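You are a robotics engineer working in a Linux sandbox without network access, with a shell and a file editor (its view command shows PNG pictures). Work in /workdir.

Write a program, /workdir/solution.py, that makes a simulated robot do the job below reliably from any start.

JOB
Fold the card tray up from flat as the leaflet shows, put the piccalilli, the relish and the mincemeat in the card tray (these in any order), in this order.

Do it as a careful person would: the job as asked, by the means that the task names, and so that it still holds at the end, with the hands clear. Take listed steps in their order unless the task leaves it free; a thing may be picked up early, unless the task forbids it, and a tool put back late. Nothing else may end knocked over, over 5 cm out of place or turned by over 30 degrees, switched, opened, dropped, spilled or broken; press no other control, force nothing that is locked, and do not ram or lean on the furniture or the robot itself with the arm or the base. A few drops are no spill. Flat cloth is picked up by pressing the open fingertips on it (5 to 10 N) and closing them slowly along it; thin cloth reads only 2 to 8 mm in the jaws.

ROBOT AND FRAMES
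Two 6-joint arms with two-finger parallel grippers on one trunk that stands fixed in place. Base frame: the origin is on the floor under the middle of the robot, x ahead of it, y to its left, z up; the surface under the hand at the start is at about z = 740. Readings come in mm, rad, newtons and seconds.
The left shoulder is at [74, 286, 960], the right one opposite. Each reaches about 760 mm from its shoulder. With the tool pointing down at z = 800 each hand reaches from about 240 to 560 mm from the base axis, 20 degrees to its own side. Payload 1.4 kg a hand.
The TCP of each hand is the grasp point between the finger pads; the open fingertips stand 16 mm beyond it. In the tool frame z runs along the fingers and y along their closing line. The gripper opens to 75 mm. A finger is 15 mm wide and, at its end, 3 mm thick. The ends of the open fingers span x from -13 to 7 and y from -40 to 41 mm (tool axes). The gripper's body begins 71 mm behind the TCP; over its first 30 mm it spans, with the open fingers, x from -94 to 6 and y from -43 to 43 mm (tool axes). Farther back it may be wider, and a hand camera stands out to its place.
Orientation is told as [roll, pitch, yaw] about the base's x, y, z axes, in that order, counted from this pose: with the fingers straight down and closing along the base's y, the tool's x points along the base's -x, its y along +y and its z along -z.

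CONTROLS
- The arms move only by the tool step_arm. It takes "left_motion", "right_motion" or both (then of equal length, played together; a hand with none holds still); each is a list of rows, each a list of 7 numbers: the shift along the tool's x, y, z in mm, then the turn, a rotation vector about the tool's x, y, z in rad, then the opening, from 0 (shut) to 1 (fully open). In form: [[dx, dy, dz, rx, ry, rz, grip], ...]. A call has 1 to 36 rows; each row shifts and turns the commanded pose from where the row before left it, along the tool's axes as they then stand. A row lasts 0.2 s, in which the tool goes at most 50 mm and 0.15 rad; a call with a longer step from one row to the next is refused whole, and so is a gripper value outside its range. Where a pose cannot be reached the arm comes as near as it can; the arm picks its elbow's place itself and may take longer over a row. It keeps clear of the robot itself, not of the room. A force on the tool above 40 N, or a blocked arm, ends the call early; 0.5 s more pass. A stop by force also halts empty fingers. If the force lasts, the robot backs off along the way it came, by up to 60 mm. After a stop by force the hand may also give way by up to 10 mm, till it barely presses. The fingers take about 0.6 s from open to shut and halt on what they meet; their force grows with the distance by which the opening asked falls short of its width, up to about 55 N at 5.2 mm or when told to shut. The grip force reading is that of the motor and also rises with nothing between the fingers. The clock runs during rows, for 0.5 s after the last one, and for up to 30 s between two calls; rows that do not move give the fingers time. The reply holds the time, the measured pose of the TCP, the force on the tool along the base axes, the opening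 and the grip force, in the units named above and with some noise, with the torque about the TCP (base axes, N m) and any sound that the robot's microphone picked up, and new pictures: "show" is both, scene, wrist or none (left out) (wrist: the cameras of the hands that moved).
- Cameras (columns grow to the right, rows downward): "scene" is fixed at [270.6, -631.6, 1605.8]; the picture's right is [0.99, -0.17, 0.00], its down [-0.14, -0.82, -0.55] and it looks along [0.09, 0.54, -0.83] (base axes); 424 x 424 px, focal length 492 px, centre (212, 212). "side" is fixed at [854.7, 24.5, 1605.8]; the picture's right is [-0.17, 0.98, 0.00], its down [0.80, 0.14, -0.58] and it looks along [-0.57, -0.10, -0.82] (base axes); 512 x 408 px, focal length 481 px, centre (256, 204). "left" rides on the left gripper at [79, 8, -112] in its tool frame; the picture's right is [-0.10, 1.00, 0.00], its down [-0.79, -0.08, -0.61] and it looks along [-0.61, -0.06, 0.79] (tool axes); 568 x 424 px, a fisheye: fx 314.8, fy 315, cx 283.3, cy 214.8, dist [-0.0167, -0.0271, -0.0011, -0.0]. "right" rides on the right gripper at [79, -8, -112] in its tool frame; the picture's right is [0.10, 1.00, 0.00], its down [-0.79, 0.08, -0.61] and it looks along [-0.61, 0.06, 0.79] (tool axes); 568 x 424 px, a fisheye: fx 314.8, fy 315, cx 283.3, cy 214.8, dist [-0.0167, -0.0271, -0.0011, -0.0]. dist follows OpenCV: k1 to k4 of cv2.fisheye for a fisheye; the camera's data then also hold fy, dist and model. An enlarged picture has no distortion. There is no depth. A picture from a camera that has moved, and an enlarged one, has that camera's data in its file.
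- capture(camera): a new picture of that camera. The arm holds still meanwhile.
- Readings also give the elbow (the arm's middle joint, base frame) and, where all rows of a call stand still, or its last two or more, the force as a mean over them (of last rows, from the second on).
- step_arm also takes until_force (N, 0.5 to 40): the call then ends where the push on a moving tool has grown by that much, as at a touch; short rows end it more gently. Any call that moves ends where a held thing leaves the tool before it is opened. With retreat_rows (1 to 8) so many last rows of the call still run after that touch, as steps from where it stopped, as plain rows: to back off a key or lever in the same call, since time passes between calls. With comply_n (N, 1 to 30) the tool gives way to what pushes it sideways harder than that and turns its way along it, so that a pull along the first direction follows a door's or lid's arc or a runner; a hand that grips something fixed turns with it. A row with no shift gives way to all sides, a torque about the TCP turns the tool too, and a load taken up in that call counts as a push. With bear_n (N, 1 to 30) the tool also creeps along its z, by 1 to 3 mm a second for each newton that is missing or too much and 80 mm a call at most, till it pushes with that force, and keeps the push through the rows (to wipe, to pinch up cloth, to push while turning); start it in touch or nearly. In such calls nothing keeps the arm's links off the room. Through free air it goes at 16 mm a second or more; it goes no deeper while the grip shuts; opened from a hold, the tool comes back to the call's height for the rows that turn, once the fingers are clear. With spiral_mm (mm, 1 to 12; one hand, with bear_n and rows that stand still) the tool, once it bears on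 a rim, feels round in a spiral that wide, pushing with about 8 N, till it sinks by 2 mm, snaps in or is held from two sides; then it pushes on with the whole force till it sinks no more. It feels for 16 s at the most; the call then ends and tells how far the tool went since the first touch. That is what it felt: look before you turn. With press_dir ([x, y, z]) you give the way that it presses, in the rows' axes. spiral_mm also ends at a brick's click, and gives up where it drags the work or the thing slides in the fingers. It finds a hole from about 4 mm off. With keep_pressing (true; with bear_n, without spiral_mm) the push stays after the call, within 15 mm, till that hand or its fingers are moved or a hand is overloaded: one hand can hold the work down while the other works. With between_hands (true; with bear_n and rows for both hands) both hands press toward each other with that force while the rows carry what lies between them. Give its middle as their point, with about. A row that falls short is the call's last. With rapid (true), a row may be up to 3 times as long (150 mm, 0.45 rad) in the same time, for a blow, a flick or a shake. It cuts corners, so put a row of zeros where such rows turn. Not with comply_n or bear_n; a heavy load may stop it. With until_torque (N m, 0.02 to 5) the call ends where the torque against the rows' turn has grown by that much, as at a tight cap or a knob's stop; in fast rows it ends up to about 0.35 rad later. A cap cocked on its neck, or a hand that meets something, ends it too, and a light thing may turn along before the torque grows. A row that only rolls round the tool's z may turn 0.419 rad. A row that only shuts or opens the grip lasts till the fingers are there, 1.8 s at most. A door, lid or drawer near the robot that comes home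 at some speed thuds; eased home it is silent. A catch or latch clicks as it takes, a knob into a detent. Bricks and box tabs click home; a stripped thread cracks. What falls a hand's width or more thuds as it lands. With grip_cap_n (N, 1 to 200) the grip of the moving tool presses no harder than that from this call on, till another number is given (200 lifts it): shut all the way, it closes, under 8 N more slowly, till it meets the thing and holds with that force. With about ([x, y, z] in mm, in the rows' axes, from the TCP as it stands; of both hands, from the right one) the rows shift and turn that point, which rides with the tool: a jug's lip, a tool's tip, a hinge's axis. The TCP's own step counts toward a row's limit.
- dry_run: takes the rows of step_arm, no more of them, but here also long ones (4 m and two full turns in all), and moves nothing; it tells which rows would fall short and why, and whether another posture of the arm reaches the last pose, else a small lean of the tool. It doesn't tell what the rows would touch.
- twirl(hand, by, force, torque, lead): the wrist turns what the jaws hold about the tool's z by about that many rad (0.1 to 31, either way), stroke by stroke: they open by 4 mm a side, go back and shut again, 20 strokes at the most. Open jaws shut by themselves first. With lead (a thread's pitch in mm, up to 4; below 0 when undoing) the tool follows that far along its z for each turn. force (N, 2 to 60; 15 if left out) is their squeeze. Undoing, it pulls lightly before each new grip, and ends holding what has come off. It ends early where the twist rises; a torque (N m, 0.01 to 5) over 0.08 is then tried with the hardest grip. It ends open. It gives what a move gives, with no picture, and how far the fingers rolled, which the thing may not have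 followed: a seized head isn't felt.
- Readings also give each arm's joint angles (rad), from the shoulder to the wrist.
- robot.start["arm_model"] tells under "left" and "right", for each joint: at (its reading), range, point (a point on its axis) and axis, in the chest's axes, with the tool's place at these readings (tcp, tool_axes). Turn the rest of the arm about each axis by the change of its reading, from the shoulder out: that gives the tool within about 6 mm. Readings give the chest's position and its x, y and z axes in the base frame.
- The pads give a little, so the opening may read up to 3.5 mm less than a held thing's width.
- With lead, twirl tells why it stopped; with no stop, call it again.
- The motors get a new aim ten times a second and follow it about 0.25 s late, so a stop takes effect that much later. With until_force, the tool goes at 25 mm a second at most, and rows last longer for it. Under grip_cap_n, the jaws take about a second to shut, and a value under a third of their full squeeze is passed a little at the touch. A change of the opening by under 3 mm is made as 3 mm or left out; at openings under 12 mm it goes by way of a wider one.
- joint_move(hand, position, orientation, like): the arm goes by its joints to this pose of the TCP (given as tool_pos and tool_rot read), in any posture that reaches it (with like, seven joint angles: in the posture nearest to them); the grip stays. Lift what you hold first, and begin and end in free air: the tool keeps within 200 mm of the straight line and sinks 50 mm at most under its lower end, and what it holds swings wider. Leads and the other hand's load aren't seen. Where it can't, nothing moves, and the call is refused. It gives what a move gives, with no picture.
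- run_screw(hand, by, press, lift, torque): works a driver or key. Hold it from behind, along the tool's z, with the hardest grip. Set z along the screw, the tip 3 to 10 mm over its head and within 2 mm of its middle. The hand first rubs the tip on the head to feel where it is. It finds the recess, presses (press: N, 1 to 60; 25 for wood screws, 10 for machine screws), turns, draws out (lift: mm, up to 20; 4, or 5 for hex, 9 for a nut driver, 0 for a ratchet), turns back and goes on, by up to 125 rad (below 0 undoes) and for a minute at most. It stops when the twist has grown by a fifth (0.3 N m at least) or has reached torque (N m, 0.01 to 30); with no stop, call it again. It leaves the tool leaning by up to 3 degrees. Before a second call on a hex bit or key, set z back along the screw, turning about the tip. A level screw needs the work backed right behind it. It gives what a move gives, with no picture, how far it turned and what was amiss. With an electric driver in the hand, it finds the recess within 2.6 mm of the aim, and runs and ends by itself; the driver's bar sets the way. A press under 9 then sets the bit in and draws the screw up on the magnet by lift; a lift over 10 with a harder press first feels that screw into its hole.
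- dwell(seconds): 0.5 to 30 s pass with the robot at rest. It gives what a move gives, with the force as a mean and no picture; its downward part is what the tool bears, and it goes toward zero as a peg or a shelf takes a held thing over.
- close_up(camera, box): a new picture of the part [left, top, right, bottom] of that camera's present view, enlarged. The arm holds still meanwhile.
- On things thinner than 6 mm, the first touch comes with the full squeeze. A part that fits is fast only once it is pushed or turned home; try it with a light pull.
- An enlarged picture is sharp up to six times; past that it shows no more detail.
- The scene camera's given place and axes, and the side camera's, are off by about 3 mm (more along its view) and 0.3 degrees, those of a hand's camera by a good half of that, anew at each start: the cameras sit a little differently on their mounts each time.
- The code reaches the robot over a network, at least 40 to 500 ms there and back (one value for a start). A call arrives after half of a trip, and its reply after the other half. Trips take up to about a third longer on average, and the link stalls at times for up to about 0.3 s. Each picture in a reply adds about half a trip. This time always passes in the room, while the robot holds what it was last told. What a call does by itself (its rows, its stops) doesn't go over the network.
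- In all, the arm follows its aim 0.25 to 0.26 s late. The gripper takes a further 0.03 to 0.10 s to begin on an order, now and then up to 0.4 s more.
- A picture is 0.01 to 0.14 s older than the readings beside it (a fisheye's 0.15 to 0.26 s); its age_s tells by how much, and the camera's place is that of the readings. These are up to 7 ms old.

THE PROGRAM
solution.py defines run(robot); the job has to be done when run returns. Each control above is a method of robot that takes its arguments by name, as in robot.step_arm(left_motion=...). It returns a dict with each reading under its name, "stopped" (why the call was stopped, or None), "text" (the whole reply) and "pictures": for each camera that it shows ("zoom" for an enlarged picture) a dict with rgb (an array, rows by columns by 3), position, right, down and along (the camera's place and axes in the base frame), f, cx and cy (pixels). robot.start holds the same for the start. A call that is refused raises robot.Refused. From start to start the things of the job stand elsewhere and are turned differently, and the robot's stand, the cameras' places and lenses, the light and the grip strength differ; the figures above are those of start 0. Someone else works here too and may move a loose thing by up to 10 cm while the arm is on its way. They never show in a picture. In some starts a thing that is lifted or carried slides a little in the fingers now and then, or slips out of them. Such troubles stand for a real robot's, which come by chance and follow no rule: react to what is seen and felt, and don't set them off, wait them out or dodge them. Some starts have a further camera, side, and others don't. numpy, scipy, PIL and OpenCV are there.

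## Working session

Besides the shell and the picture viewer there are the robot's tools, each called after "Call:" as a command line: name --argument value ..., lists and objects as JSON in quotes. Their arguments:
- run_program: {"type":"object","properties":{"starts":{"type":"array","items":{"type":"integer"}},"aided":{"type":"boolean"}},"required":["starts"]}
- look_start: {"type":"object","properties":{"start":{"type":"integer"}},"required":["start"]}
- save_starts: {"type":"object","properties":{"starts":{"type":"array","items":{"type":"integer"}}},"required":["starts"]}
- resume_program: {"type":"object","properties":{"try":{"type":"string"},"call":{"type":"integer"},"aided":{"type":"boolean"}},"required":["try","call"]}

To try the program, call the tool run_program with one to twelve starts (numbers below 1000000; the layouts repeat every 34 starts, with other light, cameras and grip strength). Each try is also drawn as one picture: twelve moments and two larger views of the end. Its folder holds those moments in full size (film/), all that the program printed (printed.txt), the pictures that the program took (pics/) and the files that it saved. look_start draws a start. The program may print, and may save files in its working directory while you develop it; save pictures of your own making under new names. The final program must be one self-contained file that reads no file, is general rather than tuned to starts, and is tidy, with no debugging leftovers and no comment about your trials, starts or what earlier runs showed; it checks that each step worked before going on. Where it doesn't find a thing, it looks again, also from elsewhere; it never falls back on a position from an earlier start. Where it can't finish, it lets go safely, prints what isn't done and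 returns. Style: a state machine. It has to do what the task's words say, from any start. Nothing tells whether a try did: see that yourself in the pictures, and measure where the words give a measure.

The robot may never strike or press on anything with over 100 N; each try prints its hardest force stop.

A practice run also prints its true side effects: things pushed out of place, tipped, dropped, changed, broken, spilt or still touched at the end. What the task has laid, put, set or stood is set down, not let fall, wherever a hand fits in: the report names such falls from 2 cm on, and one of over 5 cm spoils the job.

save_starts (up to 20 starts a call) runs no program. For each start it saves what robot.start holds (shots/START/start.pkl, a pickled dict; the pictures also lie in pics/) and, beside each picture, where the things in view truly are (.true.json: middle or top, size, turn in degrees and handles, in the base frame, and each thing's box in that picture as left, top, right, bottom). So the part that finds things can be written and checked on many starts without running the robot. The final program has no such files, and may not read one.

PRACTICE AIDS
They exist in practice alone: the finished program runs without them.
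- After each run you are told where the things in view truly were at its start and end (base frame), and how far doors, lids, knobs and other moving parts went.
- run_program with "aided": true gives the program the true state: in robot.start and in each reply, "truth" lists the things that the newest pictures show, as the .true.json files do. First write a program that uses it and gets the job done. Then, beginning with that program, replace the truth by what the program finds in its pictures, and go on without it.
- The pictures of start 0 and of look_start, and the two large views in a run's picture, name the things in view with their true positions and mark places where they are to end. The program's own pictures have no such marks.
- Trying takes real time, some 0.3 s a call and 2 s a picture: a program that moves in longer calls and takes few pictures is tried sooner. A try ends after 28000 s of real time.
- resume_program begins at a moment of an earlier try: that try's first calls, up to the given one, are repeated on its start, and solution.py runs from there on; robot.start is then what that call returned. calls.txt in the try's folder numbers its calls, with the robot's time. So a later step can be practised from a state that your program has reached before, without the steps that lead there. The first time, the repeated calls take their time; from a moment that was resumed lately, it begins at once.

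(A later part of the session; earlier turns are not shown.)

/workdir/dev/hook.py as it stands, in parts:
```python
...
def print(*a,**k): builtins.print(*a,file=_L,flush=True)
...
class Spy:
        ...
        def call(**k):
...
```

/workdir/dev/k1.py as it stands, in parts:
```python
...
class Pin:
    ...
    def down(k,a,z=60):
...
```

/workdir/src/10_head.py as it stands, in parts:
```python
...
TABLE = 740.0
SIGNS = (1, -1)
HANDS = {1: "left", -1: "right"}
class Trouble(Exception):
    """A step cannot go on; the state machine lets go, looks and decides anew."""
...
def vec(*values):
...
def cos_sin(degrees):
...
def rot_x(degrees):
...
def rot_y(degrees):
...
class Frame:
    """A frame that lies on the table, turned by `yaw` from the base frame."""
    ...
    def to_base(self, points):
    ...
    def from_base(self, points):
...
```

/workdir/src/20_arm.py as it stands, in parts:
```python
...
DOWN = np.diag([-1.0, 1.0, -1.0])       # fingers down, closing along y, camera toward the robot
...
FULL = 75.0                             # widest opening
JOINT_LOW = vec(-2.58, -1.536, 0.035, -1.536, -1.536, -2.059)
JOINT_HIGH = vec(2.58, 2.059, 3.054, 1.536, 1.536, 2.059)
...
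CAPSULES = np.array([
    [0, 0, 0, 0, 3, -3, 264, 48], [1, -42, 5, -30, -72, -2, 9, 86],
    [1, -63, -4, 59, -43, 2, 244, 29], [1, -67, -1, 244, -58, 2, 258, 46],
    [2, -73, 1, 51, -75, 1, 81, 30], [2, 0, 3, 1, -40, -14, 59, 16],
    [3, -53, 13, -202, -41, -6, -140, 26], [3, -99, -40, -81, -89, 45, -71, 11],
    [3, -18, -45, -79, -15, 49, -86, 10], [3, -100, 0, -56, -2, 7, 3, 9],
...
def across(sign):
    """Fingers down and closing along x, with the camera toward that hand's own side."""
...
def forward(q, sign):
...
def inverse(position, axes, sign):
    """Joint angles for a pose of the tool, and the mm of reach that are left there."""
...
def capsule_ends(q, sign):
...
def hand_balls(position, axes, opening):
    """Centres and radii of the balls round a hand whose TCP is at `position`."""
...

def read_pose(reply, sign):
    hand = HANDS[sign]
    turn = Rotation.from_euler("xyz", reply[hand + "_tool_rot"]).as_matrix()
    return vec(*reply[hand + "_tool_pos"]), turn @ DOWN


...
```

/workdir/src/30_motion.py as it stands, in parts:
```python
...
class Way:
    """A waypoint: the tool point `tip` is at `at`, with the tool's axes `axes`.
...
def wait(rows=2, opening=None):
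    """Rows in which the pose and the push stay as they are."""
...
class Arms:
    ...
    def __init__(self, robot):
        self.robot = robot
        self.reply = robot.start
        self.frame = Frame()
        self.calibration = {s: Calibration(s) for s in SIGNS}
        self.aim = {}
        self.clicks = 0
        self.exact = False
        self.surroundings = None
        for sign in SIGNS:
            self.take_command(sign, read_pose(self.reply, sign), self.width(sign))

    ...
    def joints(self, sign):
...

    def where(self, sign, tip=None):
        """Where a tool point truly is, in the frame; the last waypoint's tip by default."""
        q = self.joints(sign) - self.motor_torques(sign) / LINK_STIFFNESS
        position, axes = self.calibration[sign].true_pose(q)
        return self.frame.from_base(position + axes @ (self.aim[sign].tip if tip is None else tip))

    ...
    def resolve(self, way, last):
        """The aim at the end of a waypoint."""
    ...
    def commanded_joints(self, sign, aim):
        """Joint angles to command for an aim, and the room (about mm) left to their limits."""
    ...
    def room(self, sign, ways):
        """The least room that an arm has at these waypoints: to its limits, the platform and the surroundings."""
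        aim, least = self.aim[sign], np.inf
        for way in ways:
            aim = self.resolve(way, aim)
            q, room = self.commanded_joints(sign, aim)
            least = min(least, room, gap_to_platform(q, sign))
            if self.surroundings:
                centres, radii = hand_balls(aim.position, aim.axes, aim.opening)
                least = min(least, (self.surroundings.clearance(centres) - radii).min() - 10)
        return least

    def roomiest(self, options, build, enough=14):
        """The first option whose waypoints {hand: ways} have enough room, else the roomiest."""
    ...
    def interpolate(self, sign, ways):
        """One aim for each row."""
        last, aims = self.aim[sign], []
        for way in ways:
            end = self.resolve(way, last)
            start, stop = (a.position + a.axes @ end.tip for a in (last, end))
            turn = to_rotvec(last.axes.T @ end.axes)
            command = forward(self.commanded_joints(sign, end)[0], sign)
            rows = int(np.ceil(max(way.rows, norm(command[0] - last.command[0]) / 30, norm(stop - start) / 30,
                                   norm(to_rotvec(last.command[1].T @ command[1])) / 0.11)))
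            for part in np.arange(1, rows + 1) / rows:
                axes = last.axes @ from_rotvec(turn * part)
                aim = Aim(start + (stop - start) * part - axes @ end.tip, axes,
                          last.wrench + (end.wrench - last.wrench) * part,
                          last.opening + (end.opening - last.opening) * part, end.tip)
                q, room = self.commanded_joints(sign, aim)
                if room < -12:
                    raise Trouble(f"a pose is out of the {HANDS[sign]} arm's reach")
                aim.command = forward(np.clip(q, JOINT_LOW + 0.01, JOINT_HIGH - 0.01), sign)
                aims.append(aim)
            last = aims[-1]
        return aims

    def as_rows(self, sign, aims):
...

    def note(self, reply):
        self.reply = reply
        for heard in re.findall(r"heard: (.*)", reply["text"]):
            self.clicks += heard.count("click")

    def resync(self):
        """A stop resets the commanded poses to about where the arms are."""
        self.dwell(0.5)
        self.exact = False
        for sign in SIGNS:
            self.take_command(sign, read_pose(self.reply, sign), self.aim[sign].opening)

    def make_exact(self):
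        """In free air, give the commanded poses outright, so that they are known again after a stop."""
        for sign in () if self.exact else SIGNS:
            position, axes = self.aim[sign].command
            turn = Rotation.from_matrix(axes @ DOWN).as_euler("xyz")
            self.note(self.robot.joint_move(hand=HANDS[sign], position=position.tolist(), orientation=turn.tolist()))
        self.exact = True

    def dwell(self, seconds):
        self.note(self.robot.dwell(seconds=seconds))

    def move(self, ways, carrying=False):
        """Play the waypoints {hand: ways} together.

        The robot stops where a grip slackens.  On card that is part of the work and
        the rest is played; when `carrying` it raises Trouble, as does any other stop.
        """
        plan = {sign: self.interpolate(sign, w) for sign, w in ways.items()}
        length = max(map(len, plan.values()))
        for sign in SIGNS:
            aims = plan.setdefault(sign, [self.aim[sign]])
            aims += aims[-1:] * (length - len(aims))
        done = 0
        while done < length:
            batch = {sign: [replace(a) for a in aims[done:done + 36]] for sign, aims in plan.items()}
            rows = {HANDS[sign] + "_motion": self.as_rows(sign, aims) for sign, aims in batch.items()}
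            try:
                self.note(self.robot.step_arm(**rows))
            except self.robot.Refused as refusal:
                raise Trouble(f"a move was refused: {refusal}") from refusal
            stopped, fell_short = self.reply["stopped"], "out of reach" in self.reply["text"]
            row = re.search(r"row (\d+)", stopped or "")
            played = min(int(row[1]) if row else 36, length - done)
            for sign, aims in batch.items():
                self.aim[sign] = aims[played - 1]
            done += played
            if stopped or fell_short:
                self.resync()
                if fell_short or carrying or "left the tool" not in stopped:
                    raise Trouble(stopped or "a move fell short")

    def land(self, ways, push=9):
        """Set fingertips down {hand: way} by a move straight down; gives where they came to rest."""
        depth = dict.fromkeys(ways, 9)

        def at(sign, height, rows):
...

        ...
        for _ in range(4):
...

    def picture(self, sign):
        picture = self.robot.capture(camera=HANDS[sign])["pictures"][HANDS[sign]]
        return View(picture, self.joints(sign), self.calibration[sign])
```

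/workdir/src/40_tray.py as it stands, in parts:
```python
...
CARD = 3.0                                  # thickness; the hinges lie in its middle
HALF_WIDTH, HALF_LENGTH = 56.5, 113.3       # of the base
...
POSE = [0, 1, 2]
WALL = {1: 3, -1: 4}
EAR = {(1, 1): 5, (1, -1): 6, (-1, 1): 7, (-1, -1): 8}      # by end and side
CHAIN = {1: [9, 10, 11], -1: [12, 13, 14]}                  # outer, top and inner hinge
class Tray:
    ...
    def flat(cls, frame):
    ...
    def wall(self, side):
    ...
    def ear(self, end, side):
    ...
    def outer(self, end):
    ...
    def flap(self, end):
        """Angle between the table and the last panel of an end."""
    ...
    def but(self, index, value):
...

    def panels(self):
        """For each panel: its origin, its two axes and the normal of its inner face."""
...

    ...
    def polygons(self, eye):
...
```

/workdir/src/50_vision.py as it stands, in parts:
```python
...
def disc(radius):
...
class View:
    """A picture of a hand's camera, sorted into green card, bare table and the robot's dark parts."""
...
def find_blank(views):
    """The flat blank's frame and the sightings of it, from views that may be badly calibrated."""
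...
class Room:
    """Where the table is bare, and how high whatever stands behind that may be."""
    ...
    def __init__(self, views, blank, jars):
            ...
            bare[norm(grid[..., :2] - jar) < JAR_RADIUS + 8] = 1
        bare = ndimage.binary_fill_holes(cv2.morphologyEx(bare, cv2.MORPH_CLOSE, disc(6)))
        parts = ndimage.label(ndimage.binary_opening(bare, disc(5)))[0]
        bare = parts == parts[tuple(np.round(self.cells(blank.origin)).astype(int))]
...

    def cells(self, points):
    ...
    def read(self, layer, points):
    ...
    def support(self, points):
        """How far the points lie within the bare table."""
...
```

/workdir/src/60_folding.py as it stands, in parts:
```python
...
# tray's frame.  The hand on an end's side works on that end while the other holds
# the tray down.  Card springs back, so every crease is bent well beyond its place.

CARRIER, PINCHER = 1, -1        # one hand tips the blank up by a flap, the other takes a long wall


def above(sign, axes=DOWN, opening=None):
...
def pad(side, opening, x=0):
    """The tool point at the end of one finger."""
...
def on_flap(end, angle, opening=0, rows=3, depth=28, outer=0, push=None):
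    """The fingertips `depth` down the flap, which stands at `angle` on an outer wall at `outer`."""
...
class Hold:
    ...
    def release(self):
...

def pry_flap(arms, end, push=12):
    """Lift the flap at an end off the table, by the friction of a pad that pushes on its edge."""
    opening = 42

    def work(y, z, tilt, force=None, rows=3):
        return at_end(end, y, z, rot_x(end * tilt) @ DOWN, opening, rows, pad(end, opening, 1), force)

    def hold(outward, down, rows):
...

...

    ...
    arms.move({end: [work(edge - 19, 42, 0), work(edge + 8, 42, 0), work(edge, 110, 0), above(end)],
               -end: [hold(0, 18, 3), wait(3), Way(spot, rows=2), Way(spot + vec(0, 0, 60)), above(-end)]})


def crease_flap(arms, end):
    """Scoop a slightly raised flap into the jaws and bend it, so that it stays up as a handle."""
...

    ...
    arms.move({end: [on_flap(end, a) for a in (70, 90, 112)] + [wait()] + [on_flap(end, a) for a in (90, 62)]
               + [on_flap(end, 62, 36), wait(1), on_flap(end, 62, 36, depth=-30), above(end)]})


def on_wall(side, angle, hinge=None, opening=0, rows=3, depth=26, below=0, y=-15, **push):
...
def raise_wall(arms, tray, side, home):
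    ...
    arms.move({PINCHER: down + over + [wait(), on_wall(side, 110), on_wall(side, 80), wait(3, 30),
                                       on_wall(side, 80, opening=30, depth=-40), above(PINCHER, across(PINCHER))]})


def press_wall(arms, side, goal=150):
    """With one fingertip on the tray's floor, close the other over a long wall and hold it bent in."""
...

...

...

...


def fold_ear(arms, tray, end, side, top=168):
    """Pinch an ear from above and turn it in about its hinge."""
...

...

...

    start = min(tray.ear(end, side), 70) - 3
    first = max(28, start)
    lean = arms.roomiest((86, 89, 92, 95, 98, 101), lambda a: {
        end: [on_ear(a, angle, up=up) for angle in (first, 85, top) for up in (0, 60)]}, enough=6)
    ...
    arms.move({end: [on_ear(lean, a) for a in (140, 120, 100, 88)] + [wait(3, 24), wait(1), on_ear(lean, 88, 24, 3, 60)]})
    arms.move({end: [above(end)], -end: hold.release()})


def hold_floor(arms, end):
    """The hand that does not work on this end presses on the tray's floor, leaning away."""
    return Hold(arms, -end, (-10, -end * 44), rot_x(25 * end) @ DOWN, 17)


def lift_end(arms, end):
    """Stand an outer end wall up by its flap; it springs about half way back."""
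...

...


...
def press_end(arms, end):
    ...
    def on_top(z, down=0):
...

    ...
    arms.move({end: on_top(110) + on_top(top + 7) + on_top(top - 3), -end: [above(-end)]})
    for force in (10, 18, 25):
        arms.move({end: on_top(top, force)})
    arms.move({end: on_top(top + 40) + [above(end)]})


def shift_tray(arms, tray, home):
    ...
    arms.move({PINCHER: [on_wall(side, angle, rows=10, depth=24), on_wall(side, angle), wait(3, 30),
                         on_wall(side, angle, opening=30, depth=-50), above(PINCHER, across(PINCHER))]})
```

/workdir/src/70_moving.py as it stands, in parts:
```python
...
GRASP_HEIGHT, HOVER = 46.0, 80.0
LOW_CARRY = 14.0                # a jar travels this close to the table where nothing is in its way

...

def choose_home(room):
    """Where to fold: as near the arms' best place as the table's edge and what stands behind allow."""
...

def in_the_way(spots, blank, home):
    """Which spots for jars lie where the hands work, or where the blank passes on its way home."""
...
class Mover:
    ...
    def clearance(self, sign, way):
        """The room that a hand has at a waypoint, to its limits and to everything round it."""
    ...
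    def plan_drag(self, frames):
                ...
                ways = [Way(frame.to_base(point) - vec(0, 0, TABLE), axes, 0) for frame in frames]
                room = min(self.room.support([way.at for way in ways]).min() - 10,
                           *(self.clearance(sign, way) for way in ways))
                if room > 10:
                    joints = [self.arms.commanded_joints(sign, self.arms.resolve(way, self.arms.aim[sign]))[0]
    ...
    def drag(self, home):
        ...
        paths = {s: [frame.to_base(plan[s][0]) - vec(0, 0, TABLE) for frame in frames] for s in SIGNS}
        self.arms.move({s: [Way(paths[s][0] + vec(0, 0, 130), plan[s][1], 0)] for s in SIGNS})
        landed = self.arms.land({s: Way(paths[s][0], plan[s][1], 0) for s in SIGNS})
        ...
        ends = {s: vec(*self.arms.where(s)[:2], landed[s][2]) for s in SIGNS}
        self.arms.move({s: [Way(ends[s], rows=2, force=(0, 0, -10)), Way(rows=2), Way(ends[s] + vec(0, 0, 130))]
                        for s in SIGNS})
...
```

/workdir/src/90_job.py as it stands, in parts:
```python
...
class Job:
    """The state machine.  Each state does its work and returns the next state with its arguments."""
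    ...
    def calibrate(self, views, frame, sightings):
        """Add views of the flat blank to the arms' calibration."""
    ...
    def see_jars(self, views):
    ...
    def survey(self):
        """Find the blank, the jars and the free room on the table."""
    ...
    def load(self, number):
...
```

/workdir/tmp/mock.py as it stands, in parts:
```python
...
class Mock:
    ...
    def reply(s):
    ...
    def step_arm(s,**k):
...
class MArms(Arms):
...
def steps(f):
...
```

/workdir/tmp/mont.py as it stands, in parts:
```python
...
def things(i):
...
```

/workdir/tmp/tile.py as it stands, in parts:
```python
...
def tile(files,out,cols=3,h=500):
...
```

View /workdir/tmp/a.png

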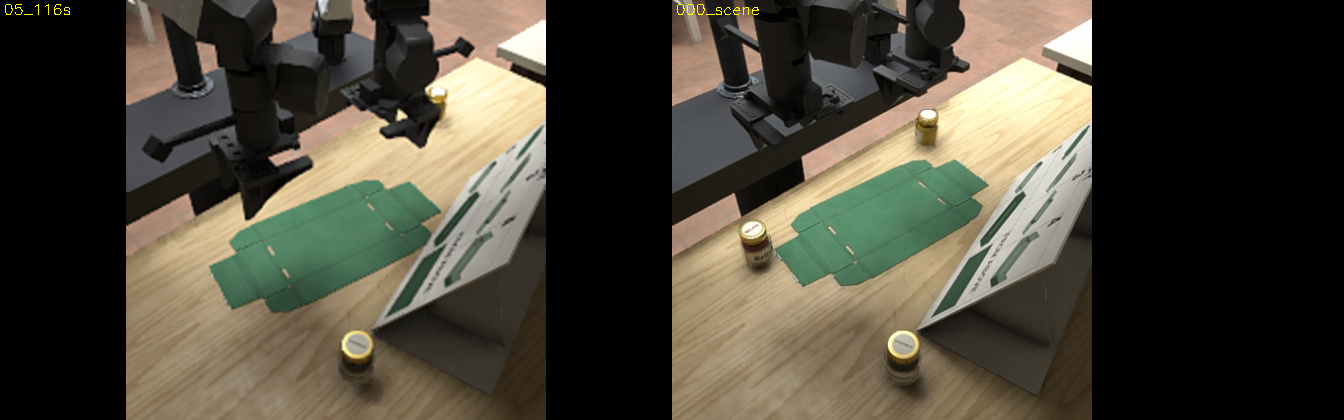

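```bash
cd /workdir/tmp; cat > g4.py <<'E'
from mock import *
import pickle,glob,time,os
def load_job(n):
    c=f'/workdir/tmp/job{n}.pkl'
    job=Job(Mock()); job.arms=a=MArms()
    if not os.path.exists(c):
        truth,out,chk=pickle.load(open(f'/workdir/runs/074_start{n}/survey.pkl','rb')); cal=a.calibration
        views=[View(p,q,cal[s]) for s,q,p in out]; job.calibrate(views,*find_blank(views)); job.see_jars(views)
        room=Room(views,job.tray.frame,job.jars); pickle.dump((job.tray.values,job.jars,room.__dict__),open(c,'wb'))
        job.arms=a=MArms()
    v,job.jars,d=pickle.load(open(c,'rb')); job.tray=Tray(v); job.room=Room.__new__(Room); job.room.__dict__.update(d); return job
def arm_points(q,g):
    a,b=(e[2:] for e in capsule_ends(q,g)); p=a+(b-a)*np.linspace(0,1,3)[:,None,None]
    return p.reshape(-1,3),np.tile(CAPSULES[2:,7],3)
class CArms(MArms):
    def reset(s): super().reset(); s.pts=[]
    def move(s,ways,carrying=False):
        s.soft=True; plan={g:s.interpolate(g,w) for g,w in ways.items()}; s.soft=False
        for g in plan:
            for A in plan[g][::2]+plan[g][-1:]:
                q=s.calibration[g].joints(A.position,A.axes)[0]; p,r=arm_points(q,g); c,rad=hand_balls(A.position,A.axes,A.opening)
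                s.pts.append(np.c_[np.vstack([p,c]),np.r_[r,rad]])
        super().move(ways)
if __name__=='__main__':
  job=load_job(int(sys.argv[1]))
  print('edge',[round(job.room.XS[np.argmax(job.room.inset[:,np.searchsorted(job.room.YS,y)]>0)]) for y in(-200,0,200)])
  for x in sys.argv[2:]:
    f=Frame(*eval(x)); o=[]
    for n,fn in steps(f).items():
        if n in('back1','front2'): continue
        a=CArms(); a.frame=f; a.move({g:[above(g)] for g in SIGNS}); a.reset(); fn(a); P=np.vstack(a.pts); c=job.room.clearance(P[:,:3])-P[:,3]; k=c.argmin()
        m=min(a.m['L'],a.m['R'],a.m['plat'])
        if c[k]<25 or m<8: o.append(f"{n}:{c[k]:.0f}"+(f"{f.from_base(P[k,:3]).round()}r{P[k,3]:.0f}" if c[k]<10 else '')+(f" m{m:.0f}" if m<8 else ''))
    print(x,*o,sep=' | ')
E
python3 g4.py 19 392,-10,-11 365,-25,-8 362,-60,-8 362,-40,-3
```

```text
edge [172, 172, 168]
392,-10,-11
365,-25,-8
362,-60,-8
362,-40,-3 | back2:410 m-11
```

```bash
cd /workdir/tmp; cat > g5.py <<'E'
from g4 import *
ims=[]
for n in (5,16,19,21,26,30,33,11):
    job=load_job(n); r=job.room
    im=np.dstack([(r.inset>0)*120,np.clip(r.height,0,255),(r.gap==0)*160]).astype(np.uint8)
    for p in job.tray.polygons(vec(0,0,2*TABLE)): cv2.polylines(im,[np.round(r.cells(p)[::-1].T).astype(np.int32)],1,(255,255,255))
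    im=np.ascontiguousarray(im[::-1,::-1]); cv2.putText(im,str(n),(5,20),0,.6,(255,255,255),1); ims.append(im)
cv2.imwrite('a.png',np.vstack([np.hstack(ims[:4]),np.hstack(ims[4:])]))
E
python3 g5.py
```

```text
(no output)
```

View /workdir/tmp/a.png

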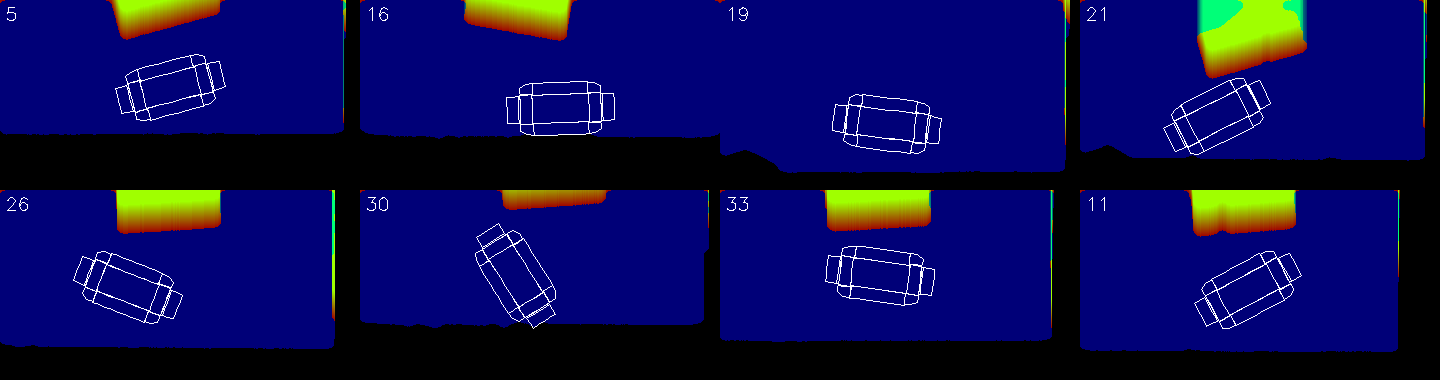

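```bash
cd /workdir; python3 - <<'E'
p='src/50_vision.py'; s=open(p).read()
s=s.replace('''        bare = ndimage.binary_fill_holes(cv2.morphologyEx(bare, cv2.MORPH_CLOSE, disc(6)))
''','''        holes = ndimage.label(cv2.morphologyEx(bare, cv2.MORPH_CLOSE, disc(6)) == 0)[0]
        bare = (holes == 0) | (np.bincount(holes.ravel())[holes] * self.CELL**2 < 120**2)
''')
open(p,'w').write(s)
E
cd tmp; rm job*.pkl; python3 g5.py; python3 g4.py 19 392,-10,-11 365,-25,-8 362,-60,-8 362,-40,-3;  python3 g4.py 21 392,-10,-11 365,-25,-8
```

```text
edge [172, 172, 168]
392,-10,-11 | pry+1:-12[ 90. 254.  75.]r11 | crease+1:-49[116. 323. 154.]r30 | front1:4[ 85. 274. 124.]r11 | back2:-23[119. 272. 168.]r30 | ear+1+1:14 | top+1:-23[119. 271. 167.]r30 | roll+1:-28[ 94. 343. 157.]r30
365,-25,-8 | crease+1:-7[118. 317. 159.]r30 | back2:17 | top+1:17 | roll+1:7[ 97. 338. 163.]r30
362,-60,-8 | crease+1:8[119. 311. 164.]r30 | roll+1:21
362,-40,-3 | crease+1:25 | back2:48 m-11
edge [220, 224, 224]
392,-10,-11
365,-25,-8
```

View /workdir/tmp/a.png

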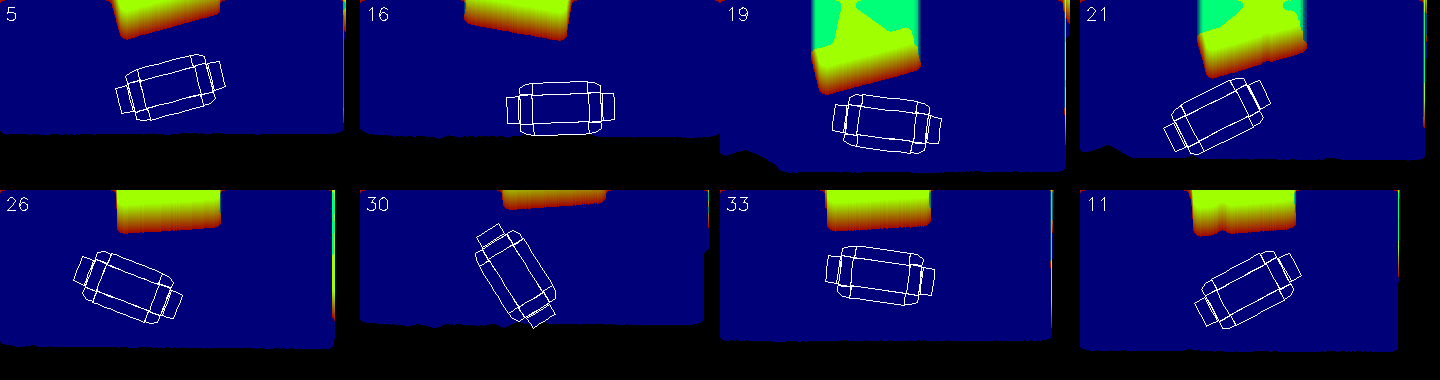

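```bash
cd /workdir/tmp; python3 g4.py 19 350,-40,-8 335,-40,-8 350,-80,-8 335,-80,-11 350,-10,-8 365,-90,-11 320,-40,-8
```

```text
edge [172, 172, 168]
350,-40,-8 | crease+1:12 | back2:36 m2 | roll+1:25
335,-40,-8 | crease+1:25 | front1:77 m-1 | back2:54 m-13
350,-80,-8 | back2:54 m2
335,-80,-11 | front1:77 m-1 | back2:56 m3
350,-10,-8 | crease+1:2[117. 320. 157.]r30 | back2:27 m2
365,-90,-11 | crease+1:4[119. 309. 166.]r30 | ear+1+1:62 m8 | roll+1:13
320,-40,-8 | front1:92 m-12 | back2:68 m-28
```

```bash
cd /workdir; python3 - <<'E'
import sys; sys.path.insert(0,'tmp')
from mont import things
for n in (30,2,16):
  T=things(n); print(n,[(k[:4],v['centre'][:2],v['yaw']) for k,v in T.items() if 'card tray ' not in k])
E
head -12 runs/076_start30/log.txt | cut -c1-200; grep -m3 err runs/076_start2/log.txt runs/076_start16/log.txt runs/076_start19/log.txt| cut -c1-170; ls runs/076_start30/pics | head -30 | tr '\n' ' '
```

```text
30 [('card', [502.0, 97.0], -148.0), ('picc', [459.0, 375.0], 102.0), ('reli', [571.0, -283.0], 72.0), ('minc', [450.0, -145.0], 125.0)]
2 [('card', [433.0, -54.0], 94.0), ('picc', [446.0, 307.0], -116.0), ('reli', [494.0, -391.0], -99.0), ('minc', [315.0, -364.0], -59.0)]
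16 [('card', [423.0, -80.0], -88.0), ('picc', [611.0, 129.0], -23.0), ('reli', [663.0, -196.0], 135.0), ('minc', [625.0, 16.0], 20.0)]
@0 t0 survey
   blank 514,94,-57.8 W 0 home (398, -10, -11) jars [[463.0, -149.0], [583.0, -287.0], [472.0, 374.0]]
@15 t0 park 0
@22 t60 park 2
@25 t0 seek_jars
   true 502,97,-58.0 W -0 -0 E 0 -0 -0 0 L 0 -0 -0 R 0 -0 -0 | err [10.7 -2.1  0.3] {} 0.97 tilt 0
@46 t0 park 1
   true 502,97,-58.0 W -0 -0 E 0 -0 -0 0 L 0 -0 -0 R 0 -0 -0 | err [10.8 -2.4  0.2] {} 0.97 tilt 0
@59 t0 drag
drag: a pose is out of the left arm's reach
@59 t0 recover
   true 502,97,-58.0 W -0 -0 E 0 -0 -0 0 L 0 -0 -0 R 0 -0 -0 | err [11.5 -2.3  0.3] {} 0.97 tilt 0
runs/076_start2/log.txt:   true 433,-54,4.0 W -0 -0 E 0 -0 -0 0 L 0 -0 -0 R 0 -0 -0 | err [-1.1  3.3  0.3] {} 0.97 tilt 0
runs/076_start2/log.txt:   true 391,-15,-6.0 W -0 0 E 0 0 0 0 L 0 -0 -0 R 0 -0 -0 | err [-1.4  3.6  0.6] {} 0.97 tilt 0
runs/076_start2/log.txt:   true 393,-13,-8.0 W 0 0 E 0 0 0 0 L 0 -0 -0 R 0 -0 -0 | err [-1.7  3.   0.4] {13: -9, 14: 10} 0.97 tilt 0
runs/076_start16/log.txt:   true 403,-14,-3.0 W -0 0 E 0 0 0 0 L 0 -0 -0 R 0 -0 -0 | err [ 2.  -4.5 -0.6] {} 0.97 tilt 0
runs/076_start16/log.txt:   true 391,-9,-9.0 W -0 0 E 0 0 0 0 L 0 -0 -0 R 0 -0 -0 | err [ 2.  -3.4 -0.2] {} 0.97 tilt 0
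runs/076_start16/log.txt:   true 391,-9,-9.0 W 0 0 E 0 0 0 0 L 0 -0 -0 R 0 -0 -0 | err [ 2.2 -3.5 -0.2] {} 0.97 tilt 0
runs/076_start19/log.txt:   true 361,47,-7.0 W -0 -0 E 0 -0 -0 0 L 0 -0 -0 R 0 -0 -0 | err [ 0.   4.  -0.2] {} 0.97 tilt 0
runs/076_start19/log.txt:   true 389,-8,-12.0 W -0 0 E 0 0 0 0 L 0 -0 -0 R 0 -0 -0 | err [ 0.3  3.6 -0.2] {4: 2} 0.97 tilt 0
runs/076_start19/log.txt:   true 389,-8,-12.0 W 0 0 E 0 0 0 0 L 0 -0 -0 R 0 -0 -0 | err [ 0.6  3.5 -0.2] {13: -8, 14: 9} 0.97 tilt 0
000_left.json 000_left.png 000_right.json 000_right.png 000_scene.json 000_scene.png 000_side.json 000_side.png 002_left.json 002_left.png 003_right.json 003_right.png 006_left.json 006_left.png 007_right.json 007_right.png 010_left.json 010_left.png 011_right.json 011_right.png 013_left.json 013_left.png 014_right.json 014_right.png 017_left.json 017_left.png 019_right.json 019_right.png 023_right.json 023_right.png 
```

```bash
cd /workdir; sed -n 14,28p runs/076_start30/calls.txt | cut -c1-100; ls runs/076_start30/pics | grep png | sed -n 14,24p | tr '\n' ' '; python3 tmp/tile.py tmp/a.png 3 330 runs/076_start30/pics/019_right.png runs/076_start30/pics/023_right.png runs/076_start30/pics/026_*.png runs/076_start30/film/0[1-3]*
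```

```text
14 24.4 s capture
15 25.2 s capture
16 39.0 s step_arm
17 43.3 s step_arm
18 43.8 s capture
19 48.2 s step_arm
20 53.6 s step_arm
21 56.4 s step_arm
22 59.7 s step_arm
23 62.4 s step_arm
24 65.8 s step_arm
25 66.3 s capture
26 70.5 s step_arm
27 71.0 s capture
28 71.8 s capture
019_right.png 023_right.png 034_left.png 036_left.png 038_right.png 040_left.png 041_right.png 044_left.png 046_right.png 048_left.png 049_right.png [ WARN:0@0.052] global loadsave.cpp:275 findDecoder imread_('runs/076_start30/pics/026_*.png'): can't open/read file: check file path/integrity
Traceback (most recent call last):
  File "/workdir/tmp/tile.py", line 15, in <module>
    tile(sys.argv[4:],sys.argv[1],int(sys.argv[2]),int(sys.argv[3]))
    ~~~~^^^^^^^^^^^^^^^^^^^^^^^^^^^^^^^^^^^^^^^^^^^^^^^^^^^^^^^^^^^^
  File "/workdir/tmp/tile.py", line 6, in tile
    s=h/im.shape[0]
        ^^^^^^^^
AttributeError: 'NoneType' object has no attribute 'shape'
```

View /workdir/tmp/a.png

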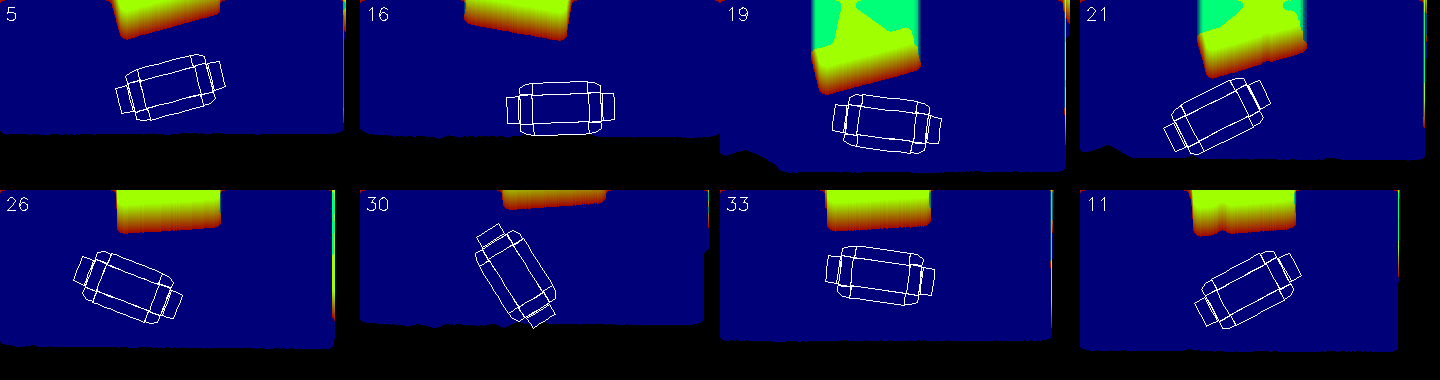

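```bash
cd /workdir; python3 tmp/tile.py tmp/a.png 4 260 runs/076_start30/pics/034_left.png runs/076_start30/film/0[1-3]*
```

```text
(no output)
```

View /workdir/tmp/a.png

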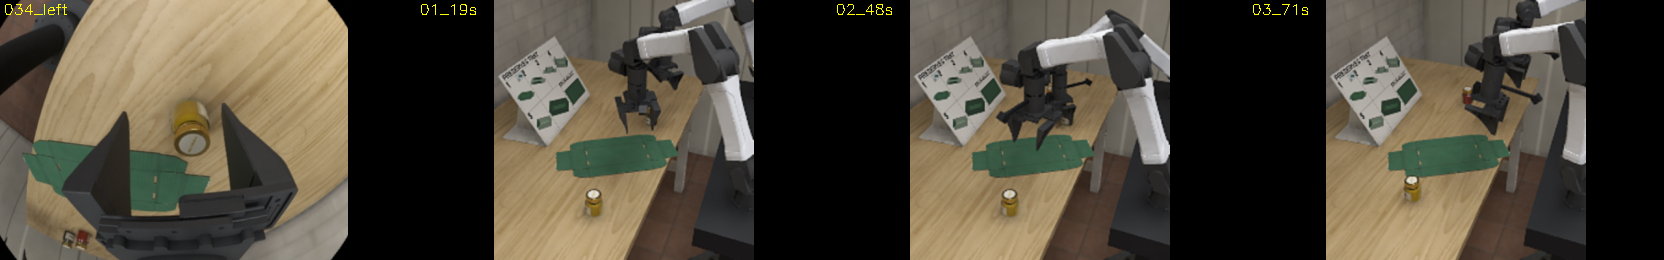

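```bash
cd /workdir; cp -r src /workdir/dev/src_ctx8; python3 - <<'E'
def sub(p,*pairs):
    s=open(p).read()
    for a,b in pairs:
        assert s.count(a)==1,(p,a,s.count(a))
        s=s.replace(a,b)
    open(p,'w').write(s)
sub('src/20_arm.py',('''def read_pose(''','''def wrist_balls(position, axes, sign):
    """Centres and radii of the balls round the wrist's housings."""
    ends = capsule_ends(inverse(position, axes, sign)[0], sign)
    return np.vstack([end[3:6] for end in ends]), np.tile(CAPSULES[3:6, 7], 2)


def read_pose('''))
sub('src/30_motion.py',
('''            if self.surroundings:
                centres, radii = hand_balls(aim.position, aim.axes, aim.opening)
                least = min(least, (self.surroundings.clearance(centres) - radii).min() - 10)
''','''            if self.surroundings:
                balls = hand_balls(aim.position, aim.axes, aim.opening), wrist_balls(aim.position, aim.axes, sign)
                centres, radii = map(np.concatenate, zip(*balls))
                least = min(least, (self.surroundings.clearance(centres) - radii).min() - 10)
'''),
('''            command = forward(self.commanded_joints(sign, end)[0], sign)
''','''            q, room = self.commanded_joints(sign, end)
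            if room < min(-12, self.commanded_joints(sign, last)[1] - 2):
                raise Trouble(f"a pose is out of the {HANDS[sign]} arm's reach")
            command = forward(q, sign)
'''),
('''                q, room = self.commanded_joints(sign, aim)
                if room < -12:
                    raise Trouble(f"a pose is out of the {HANDS[sign]} arm's reach")
                aim.command = forward(np.clip(q, JOINT_LOW + 0.01, JOINT_HIGH - 0.01), sign)
''','''                q = np.clip(self.commanded_joints(sign, aim)[0], JOINT_LOW + 0.01, JOINT_HIGH - 0.01)
                aim.command = forward(q, sign)
'''),
('''    def note(self, reply):
        self.reply = reply
        for heard in re.findall(r"heard: (.*)", reply["text"]):
            self.clicks += heard.count("click")
''','''    def call(self, control, **arguments):
        """Use a control that moves, and keep its readings and the clicks that were heard."""
        try:
            self.reply = getattr(self.robot, control)(**arguments)
        except self.robot.Refused as refusal:
            raise Trouble(f"a move was refused: {refusal}") from refusal
        self.clicks += sum(heard.count("click") for heard in re.findall(r"heard: (.*)", self.reply["text"]))
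'''),
('''        self.dwell(0.5)
        self.exact = False''','''        self.exact = False'''),
('''            self.note(self.robot.joint_move(hand=HANDS[sign], position=position.tolist(), orientation=turn.tolist()))
''','''            self.call("joint_move", hand=HANDS[sign], position=position.tolist(), orientation=turn.tolist())
'''),
('''self.note(self.robot.dwell(seconds=seconds))''','''self.call("dwell", seconds=seconds)'''),
('''            rows = {HANDS[sign] + "_motion": self.as_rows(sign, aims) for sign, aims in batch.items()}
            try:
                self.note(self.robot.step_arm(**rows))
            except self.robot.Refused as refusal:
                raise Trouble(f"a move was refused: {refusal}") from refusal
''','''            self.call("step_arm", **{HANDS[s] + "_motion": self.as_rows(s, aims) for s, aims in batch.items()})
'''),
('''    def land(self''','''    def attempt(self, ways):
        """Like move, but gives False in place of Trouble."""
        try:
            self.move(ways)
        except Trouble:
            return False
        return True

    def land(self'''),
('''        return View(picture, self.joints(sign), self.calibration[sign])
''','''        return View(picture, self.joints(sign), self.calibration[sign])


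class Rehearsal(Arms):
    """Goes through steps without moving, and keeps the least room that the arms would have in them."""

    def __init__(self, arms, frame):
        super().__init__(arms.robot)
        self.calibration, self.surroundings, self.frame = arms.calibration, arms.surroundings, frame
        self.aim = {s: self.resolve(Way((0, s * 220, 140), DOWN), self.aim[s]) for s in SIGNS}
        self.least = np.inf

    def width(self, sign):
        return CARD

    def force(self, sign):
        return vec(0, 0, -np.inf)

    def where(self, sign):
        aim = self.aim[sign]
        return np.maximum(self.frame.from_base(aim.position + aim.axes @ aim.tip), vec(-np.inf, -np.inf, 0))

    def dwell(self, seconds):
        pass

    def move(self, ways, carrying=False):
        for sign, path in ways.items():
            self.least = min(self.least, self.room(sign, [way for way in path if way.opening is not None or not way.keep]))
            for way in path:
                self.aim[sign] = self.resolve(way, self.aim[sign])
'''),
('''    def where(self, sign, tip=None):
        """Where a tool point truly is, in the frame; the last waypoint's tip by default."""''','''    def where(self, sign):
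        """Where the last waypoint's tip truly is, in the frame."""'''),
('''axes @ (self.aim[sign].tip if tip is None else tip))''','''axes @ self.aim[sign].tip)'''),
)
sub('src/30_motion.py',('''self.room(sign, [way for way in path if way.opening is not None or not way.keep]))''','''self.room(sign, path))'''))
sub('src/60_folding.py',
('''# the tray down.  Card springs back, so every crease is bent well beyond its place.
''','''# the tray down.  Card springs back, so every crease is bent well beyond its place.
# A step returns the tray as it should then be.
'''),
('def pry_flap(arms, end, push=12):','def pry_flap(arms, tray, end):'),
('''    opening = 42

''','''    opening, push = 42, 12

'''),
('''Way(spot + vec(0, 0, 60)), above(-end)]})
''','''Way(spot + vec(0, 0, 60)), above(-end)]})
    return tray.but(CHAIN[end], (0, 0, 34))
'''),
('def crease_flap(arms, end):','def crease_flap(arms, tray, end):'),
('''on_flap(end, 62, 36, depth=-30), above(end)]})
''','''on_flap(end, 62, 36, depth=-30), above(end)]})
    return tray.but(CHAIN[end], (0, 0, 54))
'''),
('''depth=-40), above(PINCHER, across(PINCHER))]})
''','''depth=-40), above(PINCHER, across(PINCHER))]})
    return tray.at(home).but(WALL[side], 66)
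'''),
('def fold_ear(arms, tray, end, side, top=168):','def fold_ear(arms, tray, end, side):'),
('''    start = min(tray.ear(end, side), 70) - 3
    first = max(28, start)
''','''    start = min(tray.ear(end, side), 70) - 3
    first, top = max(28, start), 168
'''),
('''    arms.move({end: [above(end)], -end: hold.release()})


def hold_floor''','''    arms.move({end: [above(end)], -end: hold.release()})
    return tray.but(EAR[end, side], 86)


def hold_floor'''),
('def lift_end(arms, end):','def lift_end(arms, tray, end):'),
('''    arms.move({end: [above(end)], -end: hold.release()})


def roll_end(arms, end):''','''    arms.move({end: [above(end)], -end: hold.release()})
    return tray.but(CHAIN[end], (38, 2, 53))


def roll_end(arms, tray, end):'''),
('''    arms.move({end: [above(end)], -end: hold.release()})


def press_end(arms, end):
    """Press on top of a rolled end till its tabs click into their slots."""''','''    arms.move({end: [above(end)], -end: hold.release()})
    return tray.but(CHAIN[end], (90, 82, 97))


def press_end(arms, tray, end):
    """Press on the middle of a rolled end's top, so that both tabs are fully home."""'''),
('''    arms.move({end: on_top(top + 40) + [above(end)]})
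''','''    arms.move({end: on_top(top + 40) + [above(end)]})
    return tray.but(CHAIN[end], (90, 90, 90))
'''),
('for force in (10, 18, 25):','for force in (10, 16, 21):'),
('''depth=-50), above(PINCHER, across(PINCHER))]})
''','''depth=-50), above(PINCHER, across(PINCHER))]})
    return tray.at(home)


def folds_needed(tray, home, ends=SIGNS):
    """The steps that a tray still needs, in their order, where `ends` are not yet locked."""
    for end in ends:
        if tray.outer(end) < 20 and tray.flap(end) < 15:
            yield pry_flap, end
        if tray.outer(end) < 20 and tray.flap(end) < 45:
            yield crease_flap, end
    for side in (-1, 1):
        if tray.wall(side) < 50:
            yield raise_wall, side, home
        if tray.wall(side) < 82 and all(tray.ear(end, side) < 30 for end in SIGNS):
            yield press_wall, side
    for end, side in itertools.product(ends, SIGNS):
        if tray.outer(end) < 20 and tray.ear(end, side) < 60:
            yield fold_ear, end, side
    for end in ends:
        if tray.outer(end) < 20:
            yield lift_end, end
        if tray.flap(end) < 225:
            yield roll_end, end
        yield press_end, end


def room_for(arms, tray, steps):
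    """The least room in these steps: that of the arms, and that of the tray to the table's edge."""
    rehearsal = Rehearsal(arms, tray.frame)
    pressed = [(x, end * y, 0) for x, y in ((-25, HALF_LENGTH), (0, 230)) for end in SIGNS]
    rehearsal.least = arms.surroundings.support(tray.frame.to_base(pressed)).min() - 20
    for step, *arguments in steps:
        tray = step(rehearsal, tray, *arguments)
    return rehearsal.least


def choose_home(arms):
    """Where to fold: as near the arms' best place as the table's edge and what stands behind allow."""
    def detour(frame):
        return abs(frame.x - 392) + 0.3 * abs(frame.y + 10) + 4 * abs(frame.yaw + 11)

    frames = itertools.starmap(Frame, itertools.product(range(344, 417, 12), (-80, -45, -10, 25), (-14, -11, -8)))
    best, lowest = None, np.inf
    for frame in sorted(frames, key=detour):
        if detour(frame) < lowest:
            blank = Tray.flat(frame)
            cost = detour(frame) + 5 * max(0, ENOUGH_ROOM - room_for(arms, blank, folds_needed(blank, frame)))
            if cost < lowest:
                best, lowest = frame, cost
    return best
'''),
('''the other takes a long wall
''','''the other takes a long wall
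ENOUGH_ROOM = 6.0
'''))
s=open('src/60_folding.py').read()
a=s.index('def press_wall'); b=s.index('def fold_ear')
s=s[:a]+'''def press_wall(arms, tray, side):
    """With one fingertip on the tray's floor, close the other over a long wall and hold it bent in."""
    def anchored(slant, opening, lean, rows=3, push=None, x=0, z=0):
        axes = rot_y(-side * lean) @ rot_x(-PINCHER * slant) @ across(PINCHER)
        return Way(spot + vec(side * x, 0, 4 * cos_sin(lean)[1] + z), axes, opening, rows,
                   pad(-side * PINCHER, opening, 7), push and (-side * push[0], 0, -push[1]))

    def way(*args, **kwargs):
        return anchored(slant, *args, **kwargs)

    spot, (c, s), (lean_c, lean_s) = vec(0, -15, CARD), cos_sin(180 - 150), cos_sin(35)
    shut = (CARD / 2 - 1.5 * CARD * c + HALF_WIDTH * s) / (lean_s * c + lean_c * s)
    slant = arms.roomiest((10, 14, 18, 22), lambda a: {PINCHER: [anchored(a, shut, 35, push=(3, 20))]})
    arms.move({CARRIER: [Way((0, CARRIER * 260, 170), DOWN)],
               PINCHER: [way(FULL, 3, x=22, z=110), way(FULL, 3, x=22, z=40), way(FULL, 3, x=14, z=16),
                         way(FULL, 3, 2, z=9), way(FULL, 4, z=-9), wait(1)]})
    arms.move({PINCHER: [way(FULL, 6, 2, (0, 16)), way(71, 20, 3, (2, 17)), way(61, 30, 3, (3, 17)),
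                         way(46, 35, 4, (3, 17)), wait()]})
    spot[2] += arms.where(PINCHER)[2] - way(46, 35).at[2]
    arms.move({PINCHER: [way(shut, 35, 6, (3, 20)), wait(4)]})
    arms.dwell(12)
    arms.move({PINCHER: [way(46, 35, 3, (0, 17)), way(62, 28, 3, (0, 17)), way(FULL, 12, 3, (0, 17)),
                         way(FULL, 8, 2, z=4), way(FULL, 5, 2, x=8, z=14), way(FULL, 5, x=14, z=100),
                         above(PINCHER, across(PINCHER))]})
    return tray.but(WALL[side], 85)


'''+s[b:]
open('src/60_folding.py','w').write(s)
sub('src/40_tray.py',('''    def panels(self):''','''    def at(self, frame):
        return self.but(POSE, astuple(frame))

    def panels(self):'''))
s=open('src/70_moving.py').read()
a=s.index('def choose_home'); b=s.index('def in_the_way')
s=s[:a]+s[b:]
open('src/70_moving.py','w').write(s)
sub('src/70_moving.py',
('''                room = min(self.room.support([way.at for way in ways]).min() - 10,
                           *(self.clearance(sign, way) for way in ways))
''','''                hovers = [replace(way, at=way.at + vec(0, 0, DRAG_HOVER)) for way in (ways[0], ways[-1])]
                room = min(self.room.support([way.at for way in ways]).min() - 10,
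                           *(self.clearance(sign, way) for way in ways + hovers))
'''),
('paths[s][0] + vec(0, 0, 130)','paths[s][0] + vec(0, 0, DRAG_HOVER)'),
('Way(ends[s] + vec(0, 0, 130))]','Way(ends[s] + vec(0, 0, DRAG_HOVER))]'),
('''LOW_CARRY = 14.0 ''','''DRAG_HOVER = 100.0
LOW_CARRY = 14.0 '''))
E
sed -n 1,400p src/70_moving.py | grep -n "def " | head -30
```

```text
10:def leaned(heading, lean):
15:def in_the_way(spots, blank, home):
29:    def __init__(self, arms, room, tray, other_jars):
36:    def gaps(self, centres, radii):
41:    def clearance(self, sign, way):
49:    def plan_drag(self, frames):
74:    def drag(self, home):
87:        def pulled(sign, station, rows):
105:    def at_jar(spot, heading, lean, lift=0.0, opening=None, rows=1):
108:    def best_heading(self, sign, spot, lean):
110:        def merit(heading):
117:    def grips(self, jar, leans):
124:    def plan_parking(self, jar, home):
140:    def hover(self, jar, grip):
149:    def take(self, jar, grip):
156:    def carry(self, grip, start, goal, goal_heading):
172:    def set_down(self, grip, spot, heading, floor=0.0):
```

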